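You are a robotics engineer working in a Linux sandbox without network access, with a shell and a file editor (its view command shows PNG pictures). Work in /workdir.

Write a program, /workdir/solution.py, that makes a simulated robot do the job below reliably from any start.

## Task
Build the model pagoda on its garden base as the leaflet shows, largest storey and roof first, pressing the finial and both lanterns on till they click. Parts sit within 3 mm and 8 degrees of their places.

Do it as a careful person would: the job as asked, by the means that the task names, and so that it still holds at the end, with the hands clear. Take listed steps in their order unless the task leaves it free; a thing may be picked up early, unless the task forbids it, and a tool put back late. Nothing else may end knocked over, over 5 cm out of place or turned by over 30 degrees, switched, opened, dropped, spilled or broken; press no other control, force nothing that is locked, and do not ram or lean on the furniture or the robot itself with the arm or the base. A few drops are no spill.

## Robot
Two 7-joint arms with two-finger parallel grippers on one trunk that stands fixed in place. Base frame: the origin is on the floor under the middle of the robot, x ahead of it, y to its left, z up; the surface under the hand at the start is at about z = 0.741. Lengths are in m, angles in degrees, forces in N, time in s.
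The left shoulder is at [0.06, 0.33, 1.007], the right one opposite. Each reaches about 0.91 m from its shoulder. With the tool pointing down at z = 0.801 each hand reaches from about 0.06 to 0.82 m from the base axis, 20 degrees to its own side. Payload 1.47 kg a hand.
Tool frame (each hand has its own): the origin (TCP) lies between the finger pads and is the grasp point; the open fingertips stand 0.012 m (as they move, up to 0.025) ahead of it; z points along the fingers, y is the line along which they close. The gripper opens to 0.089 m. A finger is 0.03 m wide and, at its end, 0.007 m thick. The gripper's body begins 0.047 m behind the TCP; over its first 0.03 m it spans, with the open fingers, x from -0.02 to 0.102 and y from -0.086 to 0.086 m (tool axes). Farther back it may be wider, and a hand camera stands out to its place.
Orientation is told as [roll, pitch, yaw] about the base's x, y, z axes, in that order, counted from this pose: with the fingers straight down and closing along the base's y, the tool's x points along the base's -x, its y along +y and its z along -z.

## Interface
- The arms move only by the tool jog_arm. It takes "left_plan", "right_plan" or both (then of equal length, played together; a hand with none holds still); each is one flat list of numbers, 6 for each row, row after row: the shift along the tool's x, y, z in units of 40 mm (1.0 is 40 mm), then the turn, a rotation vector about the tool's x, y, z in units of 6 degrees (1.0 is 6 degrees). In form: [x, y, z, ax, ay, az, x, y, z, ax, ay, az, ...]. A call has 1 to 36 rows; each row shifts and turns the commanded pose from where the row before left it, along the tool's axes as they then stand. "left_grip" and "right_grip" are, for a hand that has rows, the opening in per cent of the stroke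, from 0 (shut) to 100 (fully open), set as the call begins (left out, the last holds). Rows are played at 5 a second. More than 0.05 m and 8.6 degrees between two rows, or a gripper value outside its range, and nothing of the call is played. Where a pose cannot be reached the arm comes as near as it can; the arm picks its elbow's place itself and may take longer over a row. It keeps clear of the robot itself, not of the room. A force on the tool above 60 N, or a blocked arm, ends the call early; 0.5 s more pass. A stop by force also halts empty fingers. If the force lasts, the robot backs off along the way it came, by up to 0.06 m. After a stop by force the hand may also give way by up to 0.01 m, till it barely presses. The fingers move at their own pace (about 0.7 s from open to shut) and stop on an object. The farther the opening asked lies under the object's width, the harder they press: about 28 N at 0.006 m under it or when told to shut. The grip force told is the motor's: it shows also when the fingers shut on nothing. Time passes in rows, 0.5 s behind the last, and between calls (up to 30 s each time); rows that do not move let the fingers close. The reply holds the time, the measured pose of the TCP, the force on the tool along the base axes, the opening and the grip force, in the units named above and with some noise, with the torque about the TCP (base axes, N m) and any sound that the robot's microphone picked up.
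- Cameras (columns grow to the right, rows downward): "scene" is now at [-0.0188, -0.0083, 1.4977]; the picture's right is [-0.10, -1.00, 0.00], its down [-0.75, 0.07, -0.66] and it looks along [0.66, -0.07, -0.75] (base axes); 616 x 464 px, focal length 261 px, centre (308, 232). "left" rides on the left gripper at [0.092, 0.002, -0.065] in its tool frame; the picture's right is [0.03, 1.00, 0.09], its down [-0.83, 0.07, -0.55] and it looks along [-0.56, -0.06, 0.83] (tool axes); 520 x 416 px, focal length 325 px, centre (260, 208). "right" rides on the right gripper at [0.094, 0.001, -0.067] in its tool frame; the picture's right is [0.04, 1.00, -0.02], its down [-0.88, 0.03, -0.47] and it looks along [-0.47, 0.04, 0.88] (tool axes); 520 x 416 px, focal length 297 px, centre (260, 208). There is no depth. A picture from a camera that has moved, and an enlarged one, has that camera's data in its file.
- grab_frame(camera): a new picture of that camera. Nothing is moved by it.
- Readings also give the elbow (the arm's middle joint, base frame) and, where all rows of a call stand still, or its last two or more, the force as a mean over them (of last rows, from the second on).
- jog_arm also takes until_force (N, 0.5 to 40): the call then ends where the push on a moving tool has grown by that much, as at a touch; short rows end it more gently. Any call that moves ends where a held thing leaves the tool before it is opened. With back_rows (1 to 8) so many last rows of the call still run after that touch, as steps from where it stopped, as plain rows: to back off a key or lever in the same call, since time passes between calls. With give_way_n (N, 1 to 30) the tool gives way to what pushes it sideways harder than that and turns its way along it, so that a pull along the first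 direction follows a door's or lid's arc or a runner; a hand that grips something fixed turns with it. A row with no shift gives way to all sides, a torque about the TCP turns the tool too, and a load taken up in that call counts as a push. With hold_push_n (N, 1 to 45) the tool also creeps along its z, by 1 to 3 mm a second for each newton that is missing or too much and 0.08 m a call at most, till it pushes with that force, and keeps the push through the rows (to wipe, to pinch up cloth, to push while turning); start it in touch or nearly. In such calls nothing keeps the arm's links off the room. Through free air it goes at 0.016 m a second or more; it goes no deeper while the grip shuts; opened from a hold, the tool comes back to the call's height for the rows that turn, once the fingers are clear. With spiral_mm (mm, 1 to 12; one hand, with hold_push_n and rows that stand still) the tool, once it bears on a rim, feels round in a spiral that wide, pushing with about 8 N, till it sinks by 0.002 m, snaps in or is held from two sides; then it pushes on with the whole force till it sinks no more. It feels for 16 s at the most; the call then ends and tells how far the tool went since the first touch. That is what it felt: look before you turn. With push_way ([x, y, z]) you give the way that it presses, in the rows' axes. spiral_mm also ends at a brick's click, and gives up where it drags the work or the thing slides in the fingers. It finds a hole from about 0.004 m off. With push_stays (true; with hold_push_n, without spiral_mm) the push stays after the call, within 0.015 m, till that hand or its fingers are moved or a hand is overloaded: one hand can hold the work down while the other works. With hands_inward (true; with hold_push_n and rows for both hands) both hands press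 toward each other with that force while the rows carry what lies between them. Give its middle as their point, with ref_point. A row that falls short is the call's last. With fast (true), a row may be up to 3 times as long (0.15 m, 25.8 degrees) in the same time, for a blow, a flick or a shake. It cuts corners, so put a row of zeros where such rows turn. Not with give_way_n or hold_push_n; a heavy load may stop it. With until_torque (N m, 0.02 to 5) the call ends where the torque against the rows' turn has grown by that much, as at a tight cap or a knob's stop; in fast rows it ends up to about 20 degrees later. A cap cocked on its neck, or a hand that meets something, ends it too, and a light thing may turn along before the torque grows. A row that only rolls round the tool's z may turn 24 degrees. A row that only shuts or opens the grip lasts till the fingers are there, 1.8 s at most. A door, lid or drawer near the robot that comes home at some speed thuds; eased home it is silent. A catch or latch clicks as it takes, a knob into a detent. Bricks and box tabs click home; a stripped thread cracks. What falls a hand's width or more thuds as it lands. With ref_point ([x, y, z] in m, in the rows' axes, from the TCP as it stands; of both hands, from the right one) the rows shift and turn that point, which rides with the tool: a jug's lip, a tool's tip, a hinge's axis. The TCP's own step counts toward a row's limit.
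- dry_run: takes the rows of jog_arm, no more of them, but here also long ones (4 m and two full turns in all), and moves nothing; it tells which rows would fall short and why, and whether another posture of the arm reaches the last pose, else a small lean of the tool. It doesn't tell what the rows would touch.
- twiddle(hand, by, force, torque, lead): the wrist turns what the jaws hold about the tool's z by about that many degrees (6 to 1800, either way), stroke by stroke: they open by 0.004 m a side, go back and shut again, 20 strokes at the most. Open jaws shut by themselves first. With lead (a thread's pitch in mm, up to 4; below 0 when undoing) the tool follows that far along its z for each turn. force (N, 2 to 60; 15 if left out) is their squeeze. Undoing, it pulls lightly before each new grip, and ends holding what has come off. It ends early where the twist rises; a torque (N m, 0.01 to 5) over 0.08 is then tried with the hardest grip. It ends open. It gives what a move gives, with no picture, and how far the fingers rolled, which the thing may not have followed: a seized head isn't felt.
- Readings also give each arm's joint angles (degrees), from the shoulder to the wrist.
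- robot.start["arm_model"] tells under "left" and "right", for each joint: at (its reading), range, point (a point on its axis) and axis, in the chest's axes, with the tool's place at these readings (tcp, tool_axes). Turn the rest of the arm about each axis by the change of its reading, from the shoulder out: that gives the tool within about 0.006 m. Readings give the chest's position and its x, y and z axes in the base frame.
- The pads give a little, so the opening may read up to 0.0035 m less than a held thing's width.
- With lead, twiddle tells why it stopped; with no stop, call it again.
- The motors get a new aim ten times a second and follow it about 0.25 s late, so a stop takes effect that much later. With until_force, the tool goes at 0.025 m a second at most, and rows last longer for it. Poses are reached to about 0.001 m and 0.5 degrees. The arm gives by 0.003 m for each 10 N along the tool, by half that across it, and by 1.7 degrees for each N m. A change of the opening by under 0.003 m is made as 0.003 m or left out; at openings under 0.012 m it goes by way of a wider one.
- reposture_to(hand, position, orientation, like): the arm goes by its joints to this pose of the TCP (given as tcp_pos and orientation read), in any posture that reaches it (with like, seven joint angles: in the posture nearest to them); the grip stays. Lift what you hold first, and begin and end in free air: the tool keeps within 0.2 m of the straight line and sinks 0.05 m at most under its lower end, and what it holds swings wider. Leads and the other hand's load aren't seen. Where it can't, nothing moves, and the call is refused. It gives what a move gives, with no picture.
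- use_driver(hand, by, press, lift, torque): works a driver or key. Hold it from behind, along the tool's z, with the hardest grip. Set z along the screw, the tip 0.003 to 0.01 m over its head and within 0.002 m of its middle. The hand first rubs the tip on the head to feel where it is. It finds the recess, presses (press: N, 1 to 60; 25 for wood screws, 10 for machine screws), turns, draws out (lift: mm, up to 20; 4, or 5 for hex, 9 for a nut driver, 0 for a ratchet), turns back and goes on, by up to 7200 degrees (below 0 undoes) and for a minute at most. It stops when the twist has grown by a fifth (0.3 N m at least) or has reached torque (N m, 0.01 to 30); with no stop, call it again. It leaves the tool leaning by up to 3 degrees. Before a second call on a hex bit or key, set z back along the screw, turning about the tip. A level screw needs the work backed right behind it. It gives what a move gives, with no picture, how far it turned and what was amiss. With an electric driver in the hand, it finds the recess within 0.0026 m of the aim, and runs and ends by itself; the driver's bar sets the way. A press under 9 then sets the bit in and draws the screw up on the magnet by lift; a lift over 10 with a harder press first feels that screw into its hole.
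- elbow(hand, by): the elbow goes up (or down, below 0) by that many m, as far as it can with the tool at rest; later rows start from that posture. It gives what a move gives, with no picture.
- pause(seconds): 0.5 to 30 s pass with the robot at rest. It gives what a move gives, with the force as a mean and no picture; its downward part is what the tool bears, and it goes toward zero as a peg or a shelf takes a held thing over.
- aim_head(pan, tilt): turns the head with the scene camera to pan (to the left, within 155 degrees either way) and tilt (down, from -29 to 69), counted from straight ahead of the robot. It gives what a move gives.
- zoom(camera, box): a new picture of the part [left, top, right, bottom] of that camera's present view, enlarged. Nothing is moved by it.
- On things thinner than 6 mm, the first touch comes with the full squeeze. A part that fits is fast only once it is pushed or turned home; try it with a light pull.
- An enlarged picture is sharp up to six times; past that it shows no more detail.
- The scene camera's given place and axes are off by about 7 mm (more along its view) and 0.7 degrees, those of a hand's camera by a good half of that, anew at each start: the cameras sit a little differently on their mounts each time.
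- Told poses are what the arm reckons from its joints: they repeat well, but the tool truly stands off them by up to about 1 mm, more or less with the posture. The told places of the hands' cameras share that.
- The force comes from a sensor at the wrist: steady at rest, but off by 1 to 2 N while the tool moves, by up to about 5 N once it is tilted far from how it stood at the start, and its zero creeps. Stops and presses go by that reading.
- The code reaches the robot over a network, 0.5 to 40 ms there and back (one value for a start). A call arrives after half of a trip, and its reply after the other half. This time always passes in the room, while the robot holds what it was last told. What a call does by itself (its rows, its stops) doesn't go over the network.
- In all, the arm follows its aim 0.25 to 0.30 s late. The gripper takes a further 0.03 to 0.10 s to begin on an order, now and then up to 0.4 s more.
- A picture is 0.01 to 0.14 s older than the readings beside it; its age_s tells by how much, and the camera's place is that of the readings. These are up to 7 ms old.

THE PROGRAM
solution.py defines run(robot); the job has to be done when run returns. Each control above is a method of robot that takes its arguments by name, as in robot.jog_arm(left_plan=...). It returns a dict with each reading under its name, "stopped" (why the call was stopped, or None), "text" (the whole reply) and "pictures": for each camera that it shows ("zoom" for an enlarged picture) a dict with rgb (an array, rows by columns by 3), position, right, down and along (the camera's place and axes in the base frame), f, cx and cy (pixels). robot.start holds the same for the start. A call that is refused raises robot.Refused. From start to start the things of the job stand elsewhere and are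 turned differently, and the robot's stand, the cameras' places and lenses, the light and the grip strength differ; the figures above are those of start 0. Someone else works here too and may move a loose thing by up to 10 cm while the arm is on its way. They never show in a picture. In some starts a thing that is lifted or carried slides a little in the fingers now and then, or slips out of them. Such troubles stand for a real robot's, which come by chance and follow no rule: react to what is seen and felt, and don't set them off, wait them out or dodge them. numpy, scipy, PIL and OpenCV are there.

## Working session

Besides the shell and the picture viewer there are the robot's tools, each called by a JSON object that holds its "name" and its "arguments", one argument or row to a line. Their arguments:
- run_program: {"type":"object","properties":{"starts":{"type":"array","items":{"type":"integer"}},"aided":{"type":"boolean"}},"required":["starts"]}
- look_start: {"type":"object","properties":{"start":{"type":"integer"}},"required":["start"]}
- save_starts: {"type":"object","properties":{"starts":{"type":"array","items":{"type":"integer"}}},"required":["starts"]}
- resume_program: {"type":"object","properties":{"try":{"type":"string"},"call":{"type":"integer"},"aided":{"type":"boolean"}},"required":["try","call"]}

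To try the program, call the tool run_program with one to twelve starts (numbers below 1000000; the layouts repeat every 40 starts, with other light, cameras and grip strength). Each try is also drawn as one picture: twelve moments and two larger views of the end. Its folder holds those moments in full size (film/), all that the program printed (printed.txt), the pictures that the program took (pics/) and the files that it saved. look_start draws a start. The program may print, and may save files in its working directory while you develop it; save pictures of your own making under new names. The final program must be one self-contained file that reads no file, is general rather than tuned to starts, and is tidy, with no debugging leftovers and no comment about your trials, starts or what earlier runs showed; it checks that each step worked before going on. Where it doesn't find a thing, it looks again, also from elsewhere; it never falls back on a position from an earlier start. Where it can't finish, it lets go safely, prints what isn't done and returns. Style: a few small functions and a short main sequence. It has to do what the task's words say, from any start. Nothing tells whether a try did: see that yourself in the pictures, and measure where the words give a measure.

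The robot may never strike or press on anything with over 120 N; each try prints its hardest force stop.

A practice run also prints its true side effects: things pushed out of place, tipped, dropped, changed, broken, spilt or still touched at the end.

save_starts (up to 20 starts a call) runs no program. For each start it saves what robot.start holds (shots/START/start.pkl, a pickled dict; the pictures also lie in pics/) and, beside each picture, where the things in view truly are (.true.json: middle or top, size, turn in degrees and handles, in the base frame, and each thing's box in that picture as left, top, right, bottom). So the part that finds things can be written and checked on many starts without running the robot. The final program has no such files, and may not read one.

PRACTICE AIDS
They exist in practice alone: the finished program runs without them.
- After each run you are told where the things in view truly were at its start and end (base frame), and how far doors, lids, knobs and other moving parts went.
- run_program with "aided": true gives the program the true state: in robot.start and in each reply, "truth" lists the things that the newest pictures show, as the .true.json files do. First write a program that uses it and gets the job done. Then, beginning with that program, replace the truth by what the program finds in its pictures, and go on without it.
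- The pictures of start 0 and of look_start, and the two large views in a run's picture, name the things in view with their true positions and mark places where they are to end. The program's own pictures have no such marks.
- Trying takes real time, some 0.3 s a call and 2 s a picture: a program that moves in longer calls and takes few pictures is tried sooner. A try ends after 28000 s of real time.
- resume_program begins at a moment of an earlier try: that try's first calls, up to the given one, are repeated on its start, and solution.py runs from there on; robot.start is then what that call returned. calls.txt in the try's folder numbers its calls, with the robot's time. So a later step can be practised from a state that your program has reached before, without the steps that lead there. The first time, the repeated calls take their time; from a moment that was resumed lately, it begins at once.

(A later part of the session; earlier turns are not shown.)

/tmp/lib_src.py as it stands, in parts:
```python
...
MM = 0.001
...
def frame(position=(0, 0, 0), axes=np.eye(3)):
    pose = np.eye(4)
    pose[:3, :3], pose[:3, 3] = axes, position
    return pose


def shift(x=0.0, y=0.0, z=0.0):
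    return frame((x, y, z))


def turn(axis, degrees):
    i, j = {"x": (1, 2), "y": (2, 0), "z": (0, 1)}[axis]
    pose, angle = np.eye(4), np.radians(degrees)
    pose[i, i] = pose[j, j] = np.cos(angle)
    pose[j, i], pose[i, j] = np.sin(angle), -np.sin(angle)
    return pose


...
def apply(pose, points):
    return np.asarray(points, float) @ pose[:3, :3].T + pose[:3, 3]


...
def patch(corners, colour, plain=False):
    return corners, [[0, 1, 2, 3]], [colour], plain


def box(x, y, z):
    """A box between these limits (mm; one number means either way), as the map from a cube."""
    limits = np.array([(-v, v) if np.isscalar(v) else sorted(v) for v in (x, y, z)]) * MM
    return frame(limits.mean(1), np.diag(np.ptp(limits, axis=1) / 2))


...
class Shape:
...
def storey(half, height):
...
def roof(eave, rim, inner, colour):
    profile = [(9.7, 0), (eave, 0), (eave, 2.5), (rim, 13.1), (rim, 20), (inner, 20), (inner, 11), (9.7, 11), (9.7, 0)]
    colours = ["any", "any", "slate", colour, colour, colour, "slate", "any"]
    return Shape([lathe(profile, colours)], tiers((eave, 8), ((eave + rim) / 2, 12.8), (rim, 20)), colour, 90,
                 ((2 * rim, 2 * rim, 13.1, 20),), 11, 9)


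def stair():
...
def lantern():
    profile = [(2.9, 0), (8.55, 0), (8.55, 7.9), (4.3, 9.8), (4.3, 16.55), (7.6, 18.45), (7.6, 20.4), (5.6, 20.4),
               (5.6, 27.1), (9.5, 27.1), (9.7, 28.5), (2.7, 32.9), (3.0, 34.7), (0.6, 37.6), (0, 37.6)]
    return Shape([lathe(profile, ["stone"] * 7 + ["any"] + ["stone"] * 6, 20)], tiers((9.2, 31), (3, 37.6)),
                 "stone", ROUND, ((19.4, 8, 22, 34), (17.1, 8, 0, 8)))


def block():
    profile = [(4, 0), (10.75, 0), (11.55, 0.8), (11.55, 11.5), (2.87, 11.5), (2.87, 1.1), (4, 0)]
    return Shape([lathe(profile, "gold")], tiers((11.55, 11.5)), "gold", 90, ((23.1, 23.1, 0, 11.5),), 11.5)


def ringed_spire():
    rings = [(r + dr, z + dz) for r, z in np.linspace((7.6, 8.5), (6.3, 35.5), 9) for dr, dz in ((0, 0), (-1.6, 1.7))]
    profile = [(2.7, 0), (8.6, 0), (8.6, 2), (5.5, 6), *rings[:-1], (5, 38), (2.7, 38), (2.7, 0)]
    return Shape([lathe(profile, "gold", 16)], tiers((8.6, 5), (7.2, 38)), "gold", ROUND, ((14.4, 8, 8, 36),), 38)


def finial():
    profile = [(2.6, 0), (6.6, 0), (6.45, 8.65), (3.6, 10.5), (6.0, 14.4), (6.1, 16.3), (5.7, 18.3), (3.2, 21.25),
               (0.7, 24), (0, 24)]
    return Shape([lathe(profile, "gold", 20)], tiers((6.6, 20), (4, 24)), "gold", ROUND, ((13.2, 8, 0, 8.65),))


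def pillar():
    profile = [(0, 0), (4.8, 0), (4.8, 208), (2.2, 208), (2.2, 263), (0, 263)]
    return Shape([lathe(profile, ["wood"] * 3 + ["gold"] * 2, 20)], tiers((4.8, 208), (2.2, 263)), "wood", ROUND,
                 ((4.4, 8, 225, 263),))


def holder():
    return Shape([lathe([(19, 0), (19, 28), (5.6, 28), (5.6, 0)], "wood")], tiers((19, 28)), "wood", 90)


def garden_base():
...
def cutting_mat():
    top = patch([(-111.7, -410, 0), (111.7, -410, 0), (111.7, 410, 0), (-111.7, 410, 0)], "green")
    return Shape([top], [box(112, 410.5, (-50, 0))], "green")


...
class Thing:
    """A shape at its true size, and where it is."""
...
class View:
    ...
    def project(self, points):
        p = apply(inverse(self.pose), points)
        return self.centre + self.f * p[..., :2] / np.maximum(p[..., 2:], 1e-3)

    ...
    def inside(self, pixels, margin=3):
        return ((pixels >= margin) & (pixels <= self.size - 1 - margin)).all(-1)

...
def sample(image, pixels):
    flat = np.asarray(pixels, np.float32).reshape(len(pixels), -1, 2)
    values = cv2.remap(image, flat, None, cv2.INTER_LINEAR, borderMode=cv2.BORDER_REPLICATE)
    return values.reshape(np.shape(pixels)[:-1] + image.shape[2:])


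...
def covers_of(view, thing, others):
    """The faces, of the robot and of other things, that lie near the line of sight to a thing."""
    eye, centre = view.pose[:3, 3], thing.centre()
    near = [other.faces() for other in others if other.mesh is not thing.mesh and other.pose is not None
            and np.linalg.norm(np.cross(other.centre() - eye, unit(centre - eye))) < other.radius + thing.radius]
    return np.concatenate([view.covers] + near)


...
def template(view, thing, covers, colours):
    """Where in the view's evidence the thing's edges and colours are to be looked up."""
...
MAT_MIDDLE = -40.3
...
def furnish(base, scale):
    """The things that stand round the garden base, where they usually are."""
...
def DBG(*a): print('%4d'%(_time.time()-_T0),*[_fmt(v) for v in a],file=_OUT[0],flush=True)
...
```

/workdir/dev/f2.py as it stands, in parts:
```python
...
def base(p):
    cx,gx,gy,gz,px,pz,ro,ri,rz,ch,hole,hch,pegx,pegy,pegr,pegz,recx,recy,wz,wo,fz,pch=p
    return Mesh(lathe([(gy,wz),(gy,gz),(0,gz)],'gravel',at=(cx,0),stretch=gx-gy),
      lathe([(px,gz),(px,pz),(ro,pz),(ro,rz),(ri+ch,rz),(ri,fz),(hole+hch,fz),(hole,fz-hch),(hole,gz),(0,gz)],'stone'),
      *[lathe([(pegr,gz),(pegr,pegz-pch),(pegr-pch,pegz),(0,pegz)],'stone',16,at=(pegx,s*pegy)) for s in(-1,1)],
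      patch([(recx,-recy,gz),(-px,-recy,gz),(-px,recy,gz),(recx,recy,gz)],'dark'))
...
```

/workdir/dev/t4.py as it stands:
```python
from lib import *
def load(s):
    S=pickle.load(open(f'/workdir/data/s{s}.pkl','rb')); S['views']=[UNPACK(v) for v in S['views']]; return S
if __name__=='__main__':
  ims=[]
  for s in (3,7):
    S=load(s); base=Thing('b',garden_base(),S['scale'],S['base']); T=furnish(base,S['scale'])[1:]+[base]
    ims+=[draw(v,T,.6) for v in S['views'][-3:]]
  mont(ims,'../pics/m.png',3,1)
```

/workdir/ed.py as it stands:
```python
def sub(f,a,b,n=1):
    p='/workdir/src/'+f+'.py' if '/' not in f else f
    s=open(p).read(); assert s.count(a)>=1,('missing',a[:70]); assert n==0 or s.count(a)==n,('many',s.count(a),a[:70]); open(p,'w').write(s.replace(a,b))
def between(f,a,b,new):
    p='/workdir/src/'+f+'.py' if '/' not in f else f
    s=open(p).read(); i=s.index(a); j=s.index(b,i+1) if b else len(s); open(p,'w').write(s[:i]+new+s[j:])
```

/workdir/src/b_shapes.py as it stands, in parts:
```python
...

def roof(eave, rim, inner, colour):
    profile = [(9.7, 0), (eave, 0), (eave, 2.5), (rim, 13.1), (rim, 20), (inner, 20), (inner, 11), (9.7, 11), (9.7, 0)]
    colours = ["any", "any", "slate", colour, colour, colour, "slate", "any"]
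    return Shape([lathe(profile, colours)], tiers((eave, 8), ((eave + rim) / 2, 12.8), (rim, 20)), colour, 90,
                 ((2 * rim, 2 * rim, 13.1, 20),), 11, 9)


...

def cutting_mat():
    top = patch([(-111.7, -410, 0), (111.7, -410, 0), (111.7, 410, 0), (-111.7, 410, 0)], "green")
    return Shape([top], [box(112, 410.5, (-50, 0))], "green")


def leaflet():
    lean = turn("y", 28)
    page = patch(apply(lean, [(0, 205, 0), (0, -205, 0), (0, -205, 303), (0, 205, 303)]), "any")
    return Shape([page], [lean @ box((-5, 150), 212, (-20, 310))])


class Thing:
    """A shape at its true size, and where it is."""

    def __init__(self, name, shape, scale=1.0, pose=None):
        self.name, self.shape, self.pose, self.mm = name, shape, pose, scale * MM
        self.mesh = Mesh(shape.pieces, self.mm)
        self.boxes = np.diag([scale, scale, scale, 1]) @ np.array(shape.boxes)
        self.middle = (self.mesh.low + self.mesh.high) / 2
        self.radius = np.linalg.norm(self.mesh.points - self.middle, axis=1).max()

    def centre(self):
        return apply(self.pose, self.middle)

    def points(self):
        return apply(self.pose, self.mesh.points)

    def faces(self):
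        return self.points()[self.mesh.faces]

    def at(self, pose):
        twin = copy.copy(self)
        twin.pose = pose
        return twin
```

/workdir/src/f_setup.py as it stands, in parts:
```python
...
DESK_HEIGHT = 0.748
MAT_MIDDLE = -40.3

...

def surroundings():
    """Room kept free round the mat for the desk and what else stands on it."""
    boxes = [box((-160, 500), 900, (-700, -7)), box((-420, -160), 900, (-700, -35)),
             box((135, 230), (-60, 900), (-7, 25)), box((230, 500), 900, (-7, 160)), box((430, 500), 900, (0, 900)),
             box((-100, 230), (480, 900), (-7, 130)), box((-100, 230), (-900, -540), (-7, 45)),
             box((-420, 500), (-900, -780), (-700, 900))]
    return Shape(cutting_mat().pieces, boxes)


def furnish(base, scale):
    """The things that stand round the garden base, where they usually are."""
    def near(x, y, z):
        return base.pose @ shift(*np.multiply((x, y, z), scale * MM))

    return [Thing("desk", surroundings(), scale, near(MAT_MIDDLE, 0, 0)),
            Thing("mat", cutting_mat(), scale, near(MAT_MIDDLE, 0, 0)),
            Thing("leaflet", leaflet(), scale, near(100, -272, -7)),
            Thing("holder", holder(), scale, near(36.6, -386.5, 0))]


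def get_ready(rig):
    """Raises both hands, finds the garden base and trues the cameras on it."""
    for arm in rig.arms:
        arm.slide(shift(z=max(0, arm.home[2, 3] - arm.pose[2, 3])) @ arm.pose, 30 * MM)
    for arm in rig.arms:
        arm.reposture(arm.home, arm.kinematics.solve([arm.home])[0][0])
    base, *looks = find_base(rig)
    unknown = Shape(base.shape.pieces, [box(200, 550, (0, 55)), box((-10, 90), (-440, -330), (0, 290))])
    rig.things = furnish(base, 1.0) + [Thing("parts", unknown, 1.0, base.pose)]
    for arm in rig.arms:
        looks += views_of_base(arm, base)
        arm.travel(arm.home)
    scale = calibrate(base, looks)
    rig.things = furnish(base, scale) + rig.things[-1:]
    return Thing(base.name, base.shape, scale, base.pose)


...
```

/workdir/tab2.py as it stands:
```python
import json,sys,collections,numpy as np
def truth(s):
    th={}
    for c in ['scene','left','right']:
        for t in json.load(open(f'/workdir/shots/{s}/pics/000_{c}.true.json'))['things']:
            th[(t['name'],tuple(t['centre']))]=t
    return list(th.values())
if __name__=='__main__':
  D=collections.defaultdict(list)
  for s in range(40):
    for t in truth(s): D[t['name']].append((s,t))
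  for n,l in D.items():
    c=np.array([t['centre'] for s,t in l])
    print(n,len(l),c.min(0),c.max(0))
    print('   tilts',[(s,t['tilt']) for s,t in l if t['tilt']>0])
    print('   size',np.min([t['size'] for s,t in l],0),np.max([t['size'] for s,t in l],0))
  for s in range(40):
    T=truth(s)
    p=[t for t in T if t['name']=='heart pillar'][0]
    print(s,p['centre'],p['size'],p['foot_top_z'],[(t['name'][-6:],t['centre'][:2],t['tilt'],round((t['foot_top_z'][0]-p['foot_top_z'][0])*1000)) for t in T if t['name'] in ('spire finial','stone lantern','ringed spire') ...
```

View /workdir/pics/m.png

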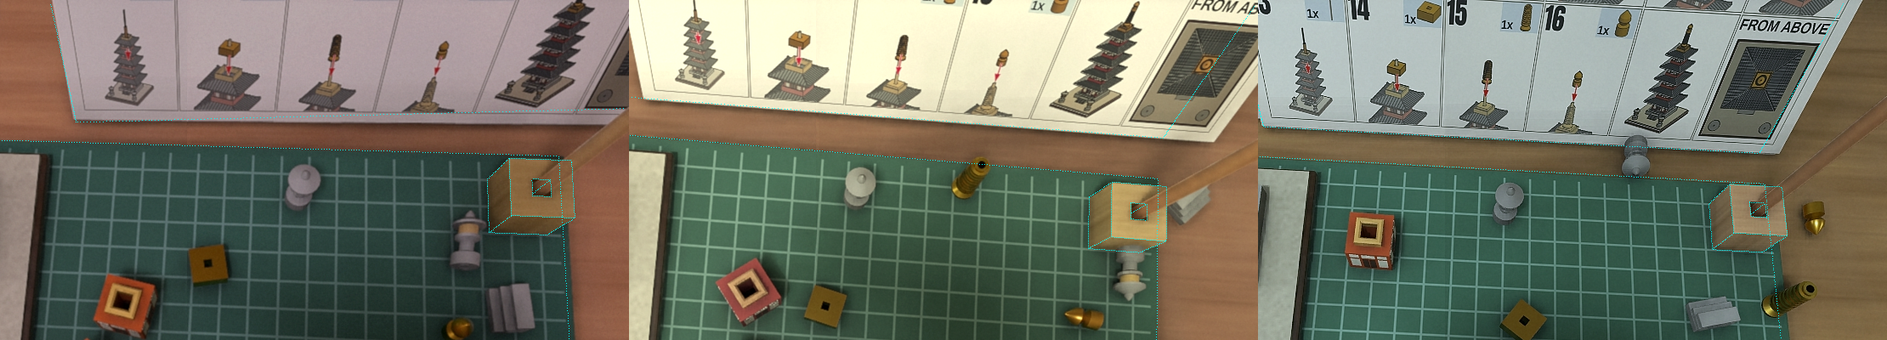

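```bash
cd /workdir && python3 - <<'E'
from ed import *
between('b_shapes','def cutting_mat','class Thing','''def cutting_mat():
    top = patch([(-114.3, -416, 0), (114.3, -416, 0), (114.3, 416, 0), (-114.3, 416, 0)], "green")
    return Shape([top], [box(114.5, 416.5, (-50, 0))], "green")


def surroundings():
    """The desk, the leaflet and room for the desk's other things, counted from the garden base."""
    boxes = [box((-200, 460), 900, (-700, -7)), box((-460, -200), 900, (-700, -35)),
             shift(0.1035, 0, -0.007) @ turn("y", 26) @ box((0, 150), (-495, -15), (-20, 310)),
             box((100, 190), (-60, 900), (-7, 22)), box((190, 460), 900, (-7, 150)), box((390, 460), 900, (0, 900)),
             box((-60, 190), (470, 900), (-7, 115)), box((-140, 190), (-900, -500), (-7, 40)),
             box((-460, 460), (-900, -780), (-700, 900)), box((-200, 460), (-900, -630), (220, 900))]
    return Shape(cutting_mat().pieces, boxes)


def kit():
    """The parts in the leaflet's order."""
    storeys = ((24.95, 32.3), (22.55, 25.8), (20.2, 25.8), (17.85, 25.8), (15.45, 25.8))
    roofs = ((49.7, 25.0, "red"), (45.8, 22.7, "red"), (42, 20.35, "red"), (38.1, 18, "red"), (34.3, 14.05, "gold"))
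    shapes = {"left lantern": lantern(), "right lantern": lantern(), "stair": stair()}
    for k in range(5):
        shapes[f"storey {k + 1}"], shapes[f"roof {k + 1}"] = storey(*storeys[k]), roof(*roofs[k])
    return {**shapes, "pillar": pillar(), "spire block": block(), "ringed spire": ringed_spire(), "finial": finial()}


''')
sub('b_shapes','def roof(eave, rim, inner, colour):\n','def roof(eave, rim, colour):\n    inner = rim - 1.7\n')
between('f_setup','def surroundings','def get_ready','''def furnish(base, scale):
    """The things that stand round the garden base."""
    return [Thing("desk", surroundings(), 1.0, base.pose),
            Thing("mat", cutting_mat(), scale, base.pose @ shift(MAT_MIDDLE * scale * MM)),
            Thing("holder", holder(), scale, base.pose @ shift(36.3 * scale * MM, -387.8 * scale * MM))]


''')
sub('f_setup','MAT_MIDDLE = -40.3','MAT_MIDDLE = -40.5')
E
cd dev; cat > t6.py <<'E'
from t4 import *
from tab2 import truth
import collections
def true_parts(s,k):
    T=truth(s); K=kit(); out={}
    for t in T:
        n=t['name']; w=t['size'][0]/k/2*1e3
        if 'storey' in n: n='storey %d'%(1+np.argmin(abs(np.array([24.95,22.55,20.2,17.85,15.45])-w)))
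        elif 'roof' in n: n='roof %d'%(1+np.argmin(abs(np.array([49.7,45.8,42,38.1,34.3])-w)))
        elif 'lantern' in n: n='right lantern' if 'left lantern' in out else 'left lantern'
        else: n={'heart pillar':'pillar','stone stair':'stair','spire finial':'finial'}.get(n,n)
        if n in K:
            p=Thing(n,K[n],k); p.pose=frame(t['centre'])@turn('z',t['yaw']+(90 if n=='stair' else 0))@frame(-p.middle); p.tilt=t['tilt']; out[n]=p
    return out
if __name__=='__main__':
  D=collections.defaultdict(list)
  for s in (7,38,9,10,23,36,29,31,2,18,3):
    S=load(s); V=S['views'][-4:]; P=true_parts(s,S['scale']); P['b']=Thing('b',garden_base(),S['scale'],S['base']); P['b'].tilt=0
    for p in P.values():
        if p.tilt: continue
        for v in V:
            cs=sorted(set(p.mesh.colours)-{'any'}); sp=template(v,p,covers_of(v,p,list(P.values())),cs)[1]
            if len(sp):
                r,g,b=np.log(sample(cv2.blur(v.rgb,(3,3)),sp[:,:2])/v.white+.05).T
                for i,c in enumerate(cs): D[c,p.name.split()[0 if p.name[-1].isdigit() else -1]]+=list(np.c_[r-g,b-g,(r+g)/2][sp[:,2]==8+i])
    for v in V:
        px=v.project(apply(S['base'],[(x,y,-.007) for x in(-.175,.088) for y in np.arange(-.5,.5,.01)])); r,g,b=np.log(sample(v.rgb,px[v.inside(px)])/v.white+.05).T; D['desk','']+=list(np.c_[r-g,b-g,(r+g)/2])
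        px=v.project(apply(S['base'],[(x,y,0) for x in(-.13,-.11) for y in np.arange(-.06,.06,.003)])); px=px[v.inside(px)]
        if len(px): r,g,b=np.log(sample(v.rgb,px)/v.white+.05).T; D['green','']+=list(np.c_[r-g,b-g,(r+g)/2])
  for k in sorted(D): a=np.array(D[k]); DBG(k,len(a),*np.percentile(a,[10,50,90],axis=0).T)
E
python3 t6.py
```

```text
Traceback (most recent call last):
  File "/workdir/dev/t6.py", line 18, in <module>
    S=load(s); V=S['views'][-4:]; P=true_parts(s,S['scale']); P['b']=Thing('b',garden_base(),S['scale'],S['base']); P['b'].tilt=0
                                    ~~~~~~~~~~^^^^^^^^^^^^^^
  File "/workdir/dev/t6.py", line 7, in true_parts
    n=t['name']; w=t['size'][0]/k/2*1e3
                   ~^^^^^^^^
KeyError: 'size'
```

```bash
cd /workdir/dev; sed -i "s/t\['size'\]\[0\]/t.get('size',[0])[0]/" t6.py; python3 t6.py
```

```text
   2 [desk ] 4870 [0.11 0.23 0.31] [-0.40 -0.27 -0.11] [-0.34 -0.01 0.33]
   2 [gold block] 1921 [-0.21 0.24 0.34] [-1.44 -0.89 -0.60] [-0.98 -0.36 0.05]Traceback (most recent call last):
  File "/workdir/dev/t6.py", line 30, in <module>
    for k in sorted(D): a=np.array(D[k]); DBG(k,len(a),*np.percentile(a,[10,50,90],axis=0).T)
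                                                        ~~~~~~~~~~~~~^^^^^^^^^^^^^^^^^^^^^
    return _quantile_unchecked(
        a, q, axis, out, overwrite_input, method, keepdims, weights)
    return _ureduce(a,
                    func=_quantile_ureduce_func,
    ...<5 lines>...
                    overwrite_input=overwrite_input,
                    method=method)
    r = func(a, **kwargs)
    result = _quantile(arr,
                       quantiles=q,
    ...<2 lines>...
                       out=out,
                       weights=wgt)
    slices_having_nans = np.isnan(arr[-1, ...])
                                  ~~~^^^^^^^^^
IndexError: index -1 is out of bounds for axis 0 with size 0
```

```bash
cd /workdir && ls && wc -l src/*.py dev/*.py && cat src/a_geometry.py src/b_shapes.py
```

```text
build.py
data
dev
ed.py
mont.py
pics
runs
shots
solution.py
src
start0
tab.py
tab2.py
  154 src/a_geometry.py
  144 src/b_shapes.py
  179 src/c_vision.py
   79 src/c_vmatch.py
   91 src/d_kinematics.py
  195 src/e_robot.py
  153 src/f_setup.py
   15 dev/dbg.py
   16 dev/e1.py
   40 dev/e2.py
   37 dev/e3.py
   36 dev/e4.py
    8 dev/env.py
   34 dev/f1.py
   75 dev/f2.py
   27 dev/f3.py
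   27 dev/f4.py
    8 dev/f5.py
   16 dev/k1.py
   25 dev/lib.py
    8 dev/m_survey.py
   48 dev/shape.py
   29 dev/t1.py
   22 dev/t2.py
    6 dev/t3.py
    9 dev/t4.py
   26 dev/t5.py
   30 dev/t6.py
   62 dev/xlib.py
 1599 total
import copy
import functools
import heapq
import itertools
from dataclasses import dataclass

import cv2
import numpy as np
from scipy.spatial.transform import Rotation

MM = 0.001
UP = np.array([0.0, 0.0, 1.0])
HANDS = ("left", "right")


class Trouble(Exception):
    """A step did not work."""


# ---------------------------------------------------------------- poses (4 x 4 matrices)

def first(items):
    return items[0]


def unit(v):
    v = np.asarray(v, float)
    return v / np.maximum(np.linalg.norm(v, axis=-1, keepdims=True), 1e-12)


def frame(position=(0, 0, 0), axes=np.eye(3)):
    pose = np.eye(4)
    pose[:3, :3], pose[:3, 3] = axes, position
    return pose


def shift(x=0.0, y=0.0, z=0.0):
    return frame((x, y, z))


def turn(axis, degrees):
    i, j = {"x": (1, 2), "y": (2, 0), "z": (0, 1)}[axis]
    pose, angle = np.eye(4), np.radians(degrees)
    pose[i, i] = pose[j, j] = np.cos(angle)
    pose[j, i], pose[i, j] = np.sin(angle), -np.sin(angle)
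    return pose


def twist(v):
    """The pose given by a shift and a rotation vector."""
    return frame(v[:3], Rotation.from_rotvec(v[3:6]).as_matrix())


def untwist(pose):
    return np.r_[pose[:3, 3], Rotation.from_matrix(pose[:3, :3]).as_rotvec()]


def inverse(pose):
    return frame(-pose[:3, :3].T @ pose[:3, 3], pose[:3, :3].T)


def apply(pose, points):
    return np.asarray(points, float) @ pose[:3, :3].T + pose[:3, 3]


def blend(a, b, share):
    return a @ twist(untwist(inverse(a) @ b) * share)


def apart(a, b):
    """Distance and angle between two poses."""
    v = untwist(inverse(a) @ b)
    return np.linalg.norm(v[:3]), np.degrees(np.linalg.norm(v[3:]))


def angle(a, b):
    return np.degrees(np.arccos(np.clip(unit(a) @ unit(b), -1, 1)))


def bearing(v):
    return np.degrees(np.arctan2(v[1], v[0]))


def wrap(degrees, period=360.0):
    return (degrees + period / 2) % period - period / 2


# ---------------------------------------------------------------- meshes for seeing, boxes for keeping clear

class Mesh:
    """Coloured quadrilaterals with the edges between them; 'plain' faces only hide things."""

    def __init__(self, pieces, mm):
        points, faces, self.colours, lined = [], [], [], []
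        for piece_points, piece_faces, colours, plain in pieces:
            faces += [[i + len(points) for i in face] for face in piece_faces]
            points += list(piece_points)
            self.colours += colours
            lined += [not plain] * len(piece_faces)
        self.points, self.faces = np.array(points, float) * mm, np.array(faces)
        self.colours = np.array(self.colours)
        corners = self.points[self.faces]
        self.normals = unit(np.cross(corners[:, 2] - corners[:, 0], corners[:, 3] - corners[:, 1]))
        shared = {}
        for k in np.flatnonzero(lined):
            for i, j in zip(faces[k], np.roll(faces[k], 1)):
                if np.abs(self.points[i] - self.points[j]).max() > 1e-7:
                    shared.setdefault((min(i, j), max(i, j)), []).append(k)
        self.edges = np.array(list(shared)).reshape(-1, 2).astype(int)
        self.sides = np.array([(k[0], k[-1]) for k in shared.values()]).reshape(-1, 2).astype(int)
        a, b = self.sides.T
        self.border = a == b
        self.sharp = ((self.normals[a] * self.normals[b]).sum(1) < 0.8) | (self.colours[a] != self.colours[b])
        self.low, self.high = self.points.min(0), self.points.max(0)


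def lathe(profile, colours, sides=4, at=(0, 0)):
    """Sweeps (radius, height) pairs round a square or a circle."""
    phase = (np.arange(sides) + 0.5) * 2 * np.pi / sides
    ring = np.c_[np.cos(phase), np.sin(phase)] * (2 ** 0.5 if sides == 4 else 1.002)
    points = [(at[0] + r * x, at[1] + r * y, z) for r, z in profile for x, y in ring]
    faces = [[k * sides + i, k * sides + (i + 1) % sides, (k + 1) * sides + (i + 1) % sides, (k + 1) * sides + i]
             for k in range(len(profile) - 1) for i in range(sides)]
    return points, faces, list(np.repeat(np.broadcast_to(colours, len(profile) - 1), sides)), False


def patch(corners, colour, plain=False):
    return corners, [[0, 1, 2, 3]], [colour], plain


def box(x, y, z):
    """A box between these limits (mm; one number means either way), as the map from a cube."""
    limits = np.array([(-v, v) if np.isscalar(v) else sorted(v) for v in (x, y, z)]) * MM
    return frame(limits.mean(1), np.diag(np.ptp(limits, axis=1) / 2))


def box_faces(boxes):
    points, faces = lathe([(1, -1), (1, 1)], "any")[:2]
    cube = np.array(points)[faces + [[3, 2, 1, 0], [4, 5, 6, 7]]]
    return np.concatenate([apply(one, cube) for one in boxes])


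def clearances(moving, fixed, most=20 * MM):
    """For each set of moving boxes and each fixed box, the gap between them (below 0: they overlap)."""
    offsets = moving[:, :, None, :3, 3] - fixed[:, :3, 3]
    spans = np.abs(moving[..., :3, :3]).sum(-1)[:, :, None] + np.abs(fixed[:, :3, :3]).sum(-1)
    k, a, b = np.nonzero((np.abs(offsets) - spans < most).all(-1))
    edges = np.concatenate([moving[k, a, :3, :3], fixed[b, :3, :3]], 2)
    ways = unit(edges.transpose(0, 2, 1))
    ways = np.concatenate([ways, unit(np.cross(ways[:, :3, None], ways[:, None, 3:]).reshape(-1, 9, 3) + 1e-9)], 1)
    gaps = np.abs(ways @ offsets[k, a, b, :, None])[..., 0] - np.abs(ways @ edges).sum(2)
    result = np.full((len(moving), len(fixed)), most)
    np.minimum.at(result, (k, b), gaps.max(1))
    return result
# ---------------------------------------------------------------- the kit (mm at nominal size, from each foot up)

ROUND = 30


@dataclass
class Shape:
    pieces: list
    boxes: list
    colour: str = "any"
    period: int = 360      # it looks the same after a turn by so many degrees
    bands: tuple = ()      # where it can be gripped: (width, length, lowest, highest)
    seat: float = 0.0      # the height at which it bears the next part
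    entry: float = 0.0     # how far above the seat that part first meets it


def tiers(*steps):
    """Stacked square boxes, each given by its half width and its top."""
    return [box(half, half, (low, high)) for (half, high), (_, low) in zip(steps, ((0, 0),) + steps)]


def storey(half, height):
    top = height + 5.9
    walls = lathe([(5.25, 0), (half, 0), (half, height), (9.35, height), (9.35, top - 1.2), (8.15, top),
                   (6.45, top), (5.25, top - 1.2), (5.25, 0)], ["orange"] * 3 + ["wood"] * 4 + ["any"])
    panels = [(0.41, 0.84, 0.18, 0.66, "white"), (-0.84, -0.41, 0.18, 0.66, "white"), (-0.3, 0.3, 0.1, 0.65, "any"),
              (0.41, 0.84, 0.74, 0.93, "white"), (-0.84, -0.41, 0.74, 0.93, "white"), (-0.3, 0.3, 0.74, 0.93, "white")]
    painted = [patch(apply(turn("z", side), np.array([(1, a, c), (1, b, c), (1, b, d), (1, a, d)])
                           * (half + 0.05, half, height)), colour)
               for a, b, c, d, colour in panels for side in range(0, 360, 90)]
    return Shape([walls, *painted], tiers((half, height), (9.35, top)), "orange", 90,
                 ((2 * half, 2 * half, 0, height),), height, 5.9)


def roof(eave, rim, colour):
    inner = rim - 1.7
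    profile = [(9.7, 0), (eave, 0), (eave, 2.5), (rim, 13.1), (rim, 20), (inner, 20), (inner, 11), (9.7, 11), (9.7, 0)]
    colours = ["any", "any", "slate", colour, colour, colour, "slate", "any"]
    return Shape([lathe(profile, colours)], tiers((eave, 8), ((eave + rim) / 2, 12.8), (rim, 20)), colour, 90,
                 ((2 * rim, 2 * rim, 13.1, 20),), 11, 9)


def stair():
    side = [(10.6, 0), (-10.6, 0), (-10.6, 5.65), (-5.2, 5.65), (-5.2, 9.45), (0.1, 9.45), (0.1, 13.25), (10.6, 13.25)]
    steps = ([(x, y, z) for x, z in side for y in (-14.4, 14.4)],
             [[i + 1, i, (i + 2) % 16, (i + 3) % 16] for i in range(0, 16, 2)], ["stone"] * 8, False)
    flanks = [patch([(a, 14.4 * s, 0), (b, 14.4 * s, 0), (b, 14.4 * s, z), (a, 14.4 * s, z)][::-s], "stone", True)
              for s in (-1, 1) for (a, z), (b, _) in zip(side[2::2], side[3::2])]
    return Shape([steps, *flanks], [box(10.6, 14.4, (0, 13.25))], "stone", 360, ((28.8, 16, 0, 11),))


def lantern():
    profile = [(2.9, 0), (8.55, 0), (8.55, 7.9), (4.3, 9.8), (4.3, 16.55), (7.6, 18.45), (7.6, 20.4), (5.6, 20.4),
               (5.6, 27.1), (9.5, 27.1), (9.7, 28.5), (2.7, 32.9), (3.0, 34.7), (0.6, 37.6), (0, 37.6)]
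    return Shape([lathe(profile, ["stone"] * 7 + ["any"] + ["stone"] * 6, 20)], tiers((9.2, 31), (3, 37.6)),
                 "stone", ROUND, ((19.4, 8, 22, 34), (17.1, 8, 0, 8)))


def block():
    profile = [(4, 0), (10.75, 0), (11.55, 0.8), (11.55, 11.5), (2.87, 11.5), (2.87, 1.1), (4, 0)]
    return Shape([lathe(profile, "gold")], tiers((11.55, 11.5)), "gold", 90, ((23.1, 23.1, 0, 11.5),), 11.5)


def ringed_spire():
    rings = [(r + dr, z + dz) for r, z in np.linspace((7.6, 8.5), (6.3, 35.5), 9) for dr, dz in ((0, 0), (-1.6, 1.7))]
    profile = [(2.7, 0), (8.6, 0), (8.6, 2), (5.5, 6), *rings[:-1], (5, 38), (2.7, 38), (2.7, 0)]
    return Shape([lathe(profile, "gold", 16)], tiers((8.6, 5), (7.2, 38)), "gold", ROUND, ((14.4, 8, 8, 36),), 38)


def finial():
    profile = [(2.6, 0), (6.6, 0), (6.45, 8.65), (3.6, 10.5), (6.0, 14.4), (6.1, 16.3), (5.7, 18.3), (3.2, 21.25),
               (0.7, 24), (0, 24)]
    return Shape([lathe(profile, "gold", 20)], tiers((6.6, 20), (4, 24)), "gold", ROUND, ((13.2, 8, 0, 8.65),))


def pillar():
    profile = [(0, 0), (4.8, 0), (4.8, 208), (2.2, 208), (2.2, 263), (0, 263)]
    return Shape([lathe(profile, ["wood"] * 3 + ["gold"] * 2, 20)], tiers((4.8, 208), (2.2, 263)), "wood", ROUND,
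                 ((4.4, 8, 225, 263),))


def holder():
    return Shape([lathe([(19, 0), (19, 28), (5.6, 28), (5.6, 0)], "wood")], tiers((19, 28)), "wood", 90)


def garden_base():
    ground = patch([(-98.9, -65.3, 13.4), (56.5, -65.3, 13.4), (56.5, 65.3, 13.4), (-98.9, 65.3, 13.4)], "gravel")
    plinth = lathe([(36.5, 13.4), (36.5, 24.9), (29.85, 24.9), (29.85, 27.2), (25.9, 27.2), (25.7, 24.8), (6.5, 24.8),
                    (5.2, 23.5), (5.2, 13.4)], ["stone"] * 7 + ["any"])
    pegs = [lathe([(2.8, 13.4), (2.8, 17.4), (2.3, 17.9), (0, 17.9)], "any", 12, (-81.6, y)) for y in (-48.2, 48.2)]
    recess = patch([(-58.7, -14.9, 13.45), (-36.5, -14.9, 13.45), (-36.5, 14.9, 13.45), (-58.7, 14.9, 13.45)], "any")
    boxes = [box((-100.2, 57.8), 66.6, (0, 13.4)), box(36.5, 36.5, (0, 24.9)), box(30, 30, (0, 27.2)),
             box((-85, -78), (45, 51), (0, 18)), box((-85, -78), (-51, -45), (0, 18))]
    return Shape([ground, plinth, *pegs, recess], boxes, "gravel", 360, (), 24.8, 2.4)


def cutting_mat():
    top = patch([(-114.3, -416, 0), (114.3, -416, 0), (114.3, 416, 0), (-114.3, 416, 0)], "green")
    return Shape([top], [box(114.5, 416.5, (-50, 0))], "green")


def surroundings():
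    """The desk, the leaflet and room for the desk's other things, counted from the garden base."""
    boxes = [box((-200, 460), 900, (-700, -7)), box((-460, -200), 900, (-700, -35)),
             shift(0.1035, 0, -0.007) @ turn("y", 26) @ box((0, 150), (-495, -15), (-20, 310)),
             box((100, 190), (-60, 900), (-7, 22)), box((190, 460), 900, (-7, 150)), box((390, 460), 900, (0, 900)),
             box((-60, 190), (470, 900), (-7, 115)), box((-140, 190), (-900, -500), (-7, 40)),
             box((-460, 460), (-900, -780), (-700, 900)), box((-200, 460), (-900, -630), (220, 900))]
    return Shape(cutting_mat().pieces, boxes)


def kit():
    """The parts in the leaflet's order."""
    storeys = ((24.95, 32.3), (22.55, 25.8), (20.2, 25.8), (17.85, 25.8), (15.45, 25.8))
    roofs = ((49.7, 25.0, "red"), (45.8, 22.7, "red"), (42, 20.35, "red"), (38.1, 18, "red"), (34.3, 14.05, "gold"))
    shapes = {"left lantern": lantern(), "right lantern": lantern(), "stair": stair()}
    for k in range(5):
        shapes[f"storey {k + 1}"], shapes[f"roof {k + 1}"] = storey(*storeys[k]), roof(*roofs[k])
    return {**shapes, "pillar": pillar(), "spire block": block(), "ringed spire": ringed_spire(), "finial": finial()}


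class Thing:
    """A shape at its true size, and where it is."""

    def __init__(self, name, shape, scale=1.0, pose=None):
        self.name, self.shape, self.pose, self.mm = name, shape, pose, scale * MM
        self.mesh = Mesh(shape.pieces, self.mm)
        self.boxes = np.diag([scale, scale, scale, 1]) @ np.array(shape.boxes)
        self.middle = (self.mesh.low + self.mesh.high) / 2
        self.radius = np.linalg.norm(self.mesh.points - self.middle, axis=1).max()

    def centre(self):
        return apply(self.pose, self.middle)

    def points(self):
        return apply(self.pose, self.mesh.points)

    def faces(self):
        return self.points()[self.mesh.faces]

    def at(self, pose):
        twin = copy.copy(self)
        twin.pose = pose
        return twin
```

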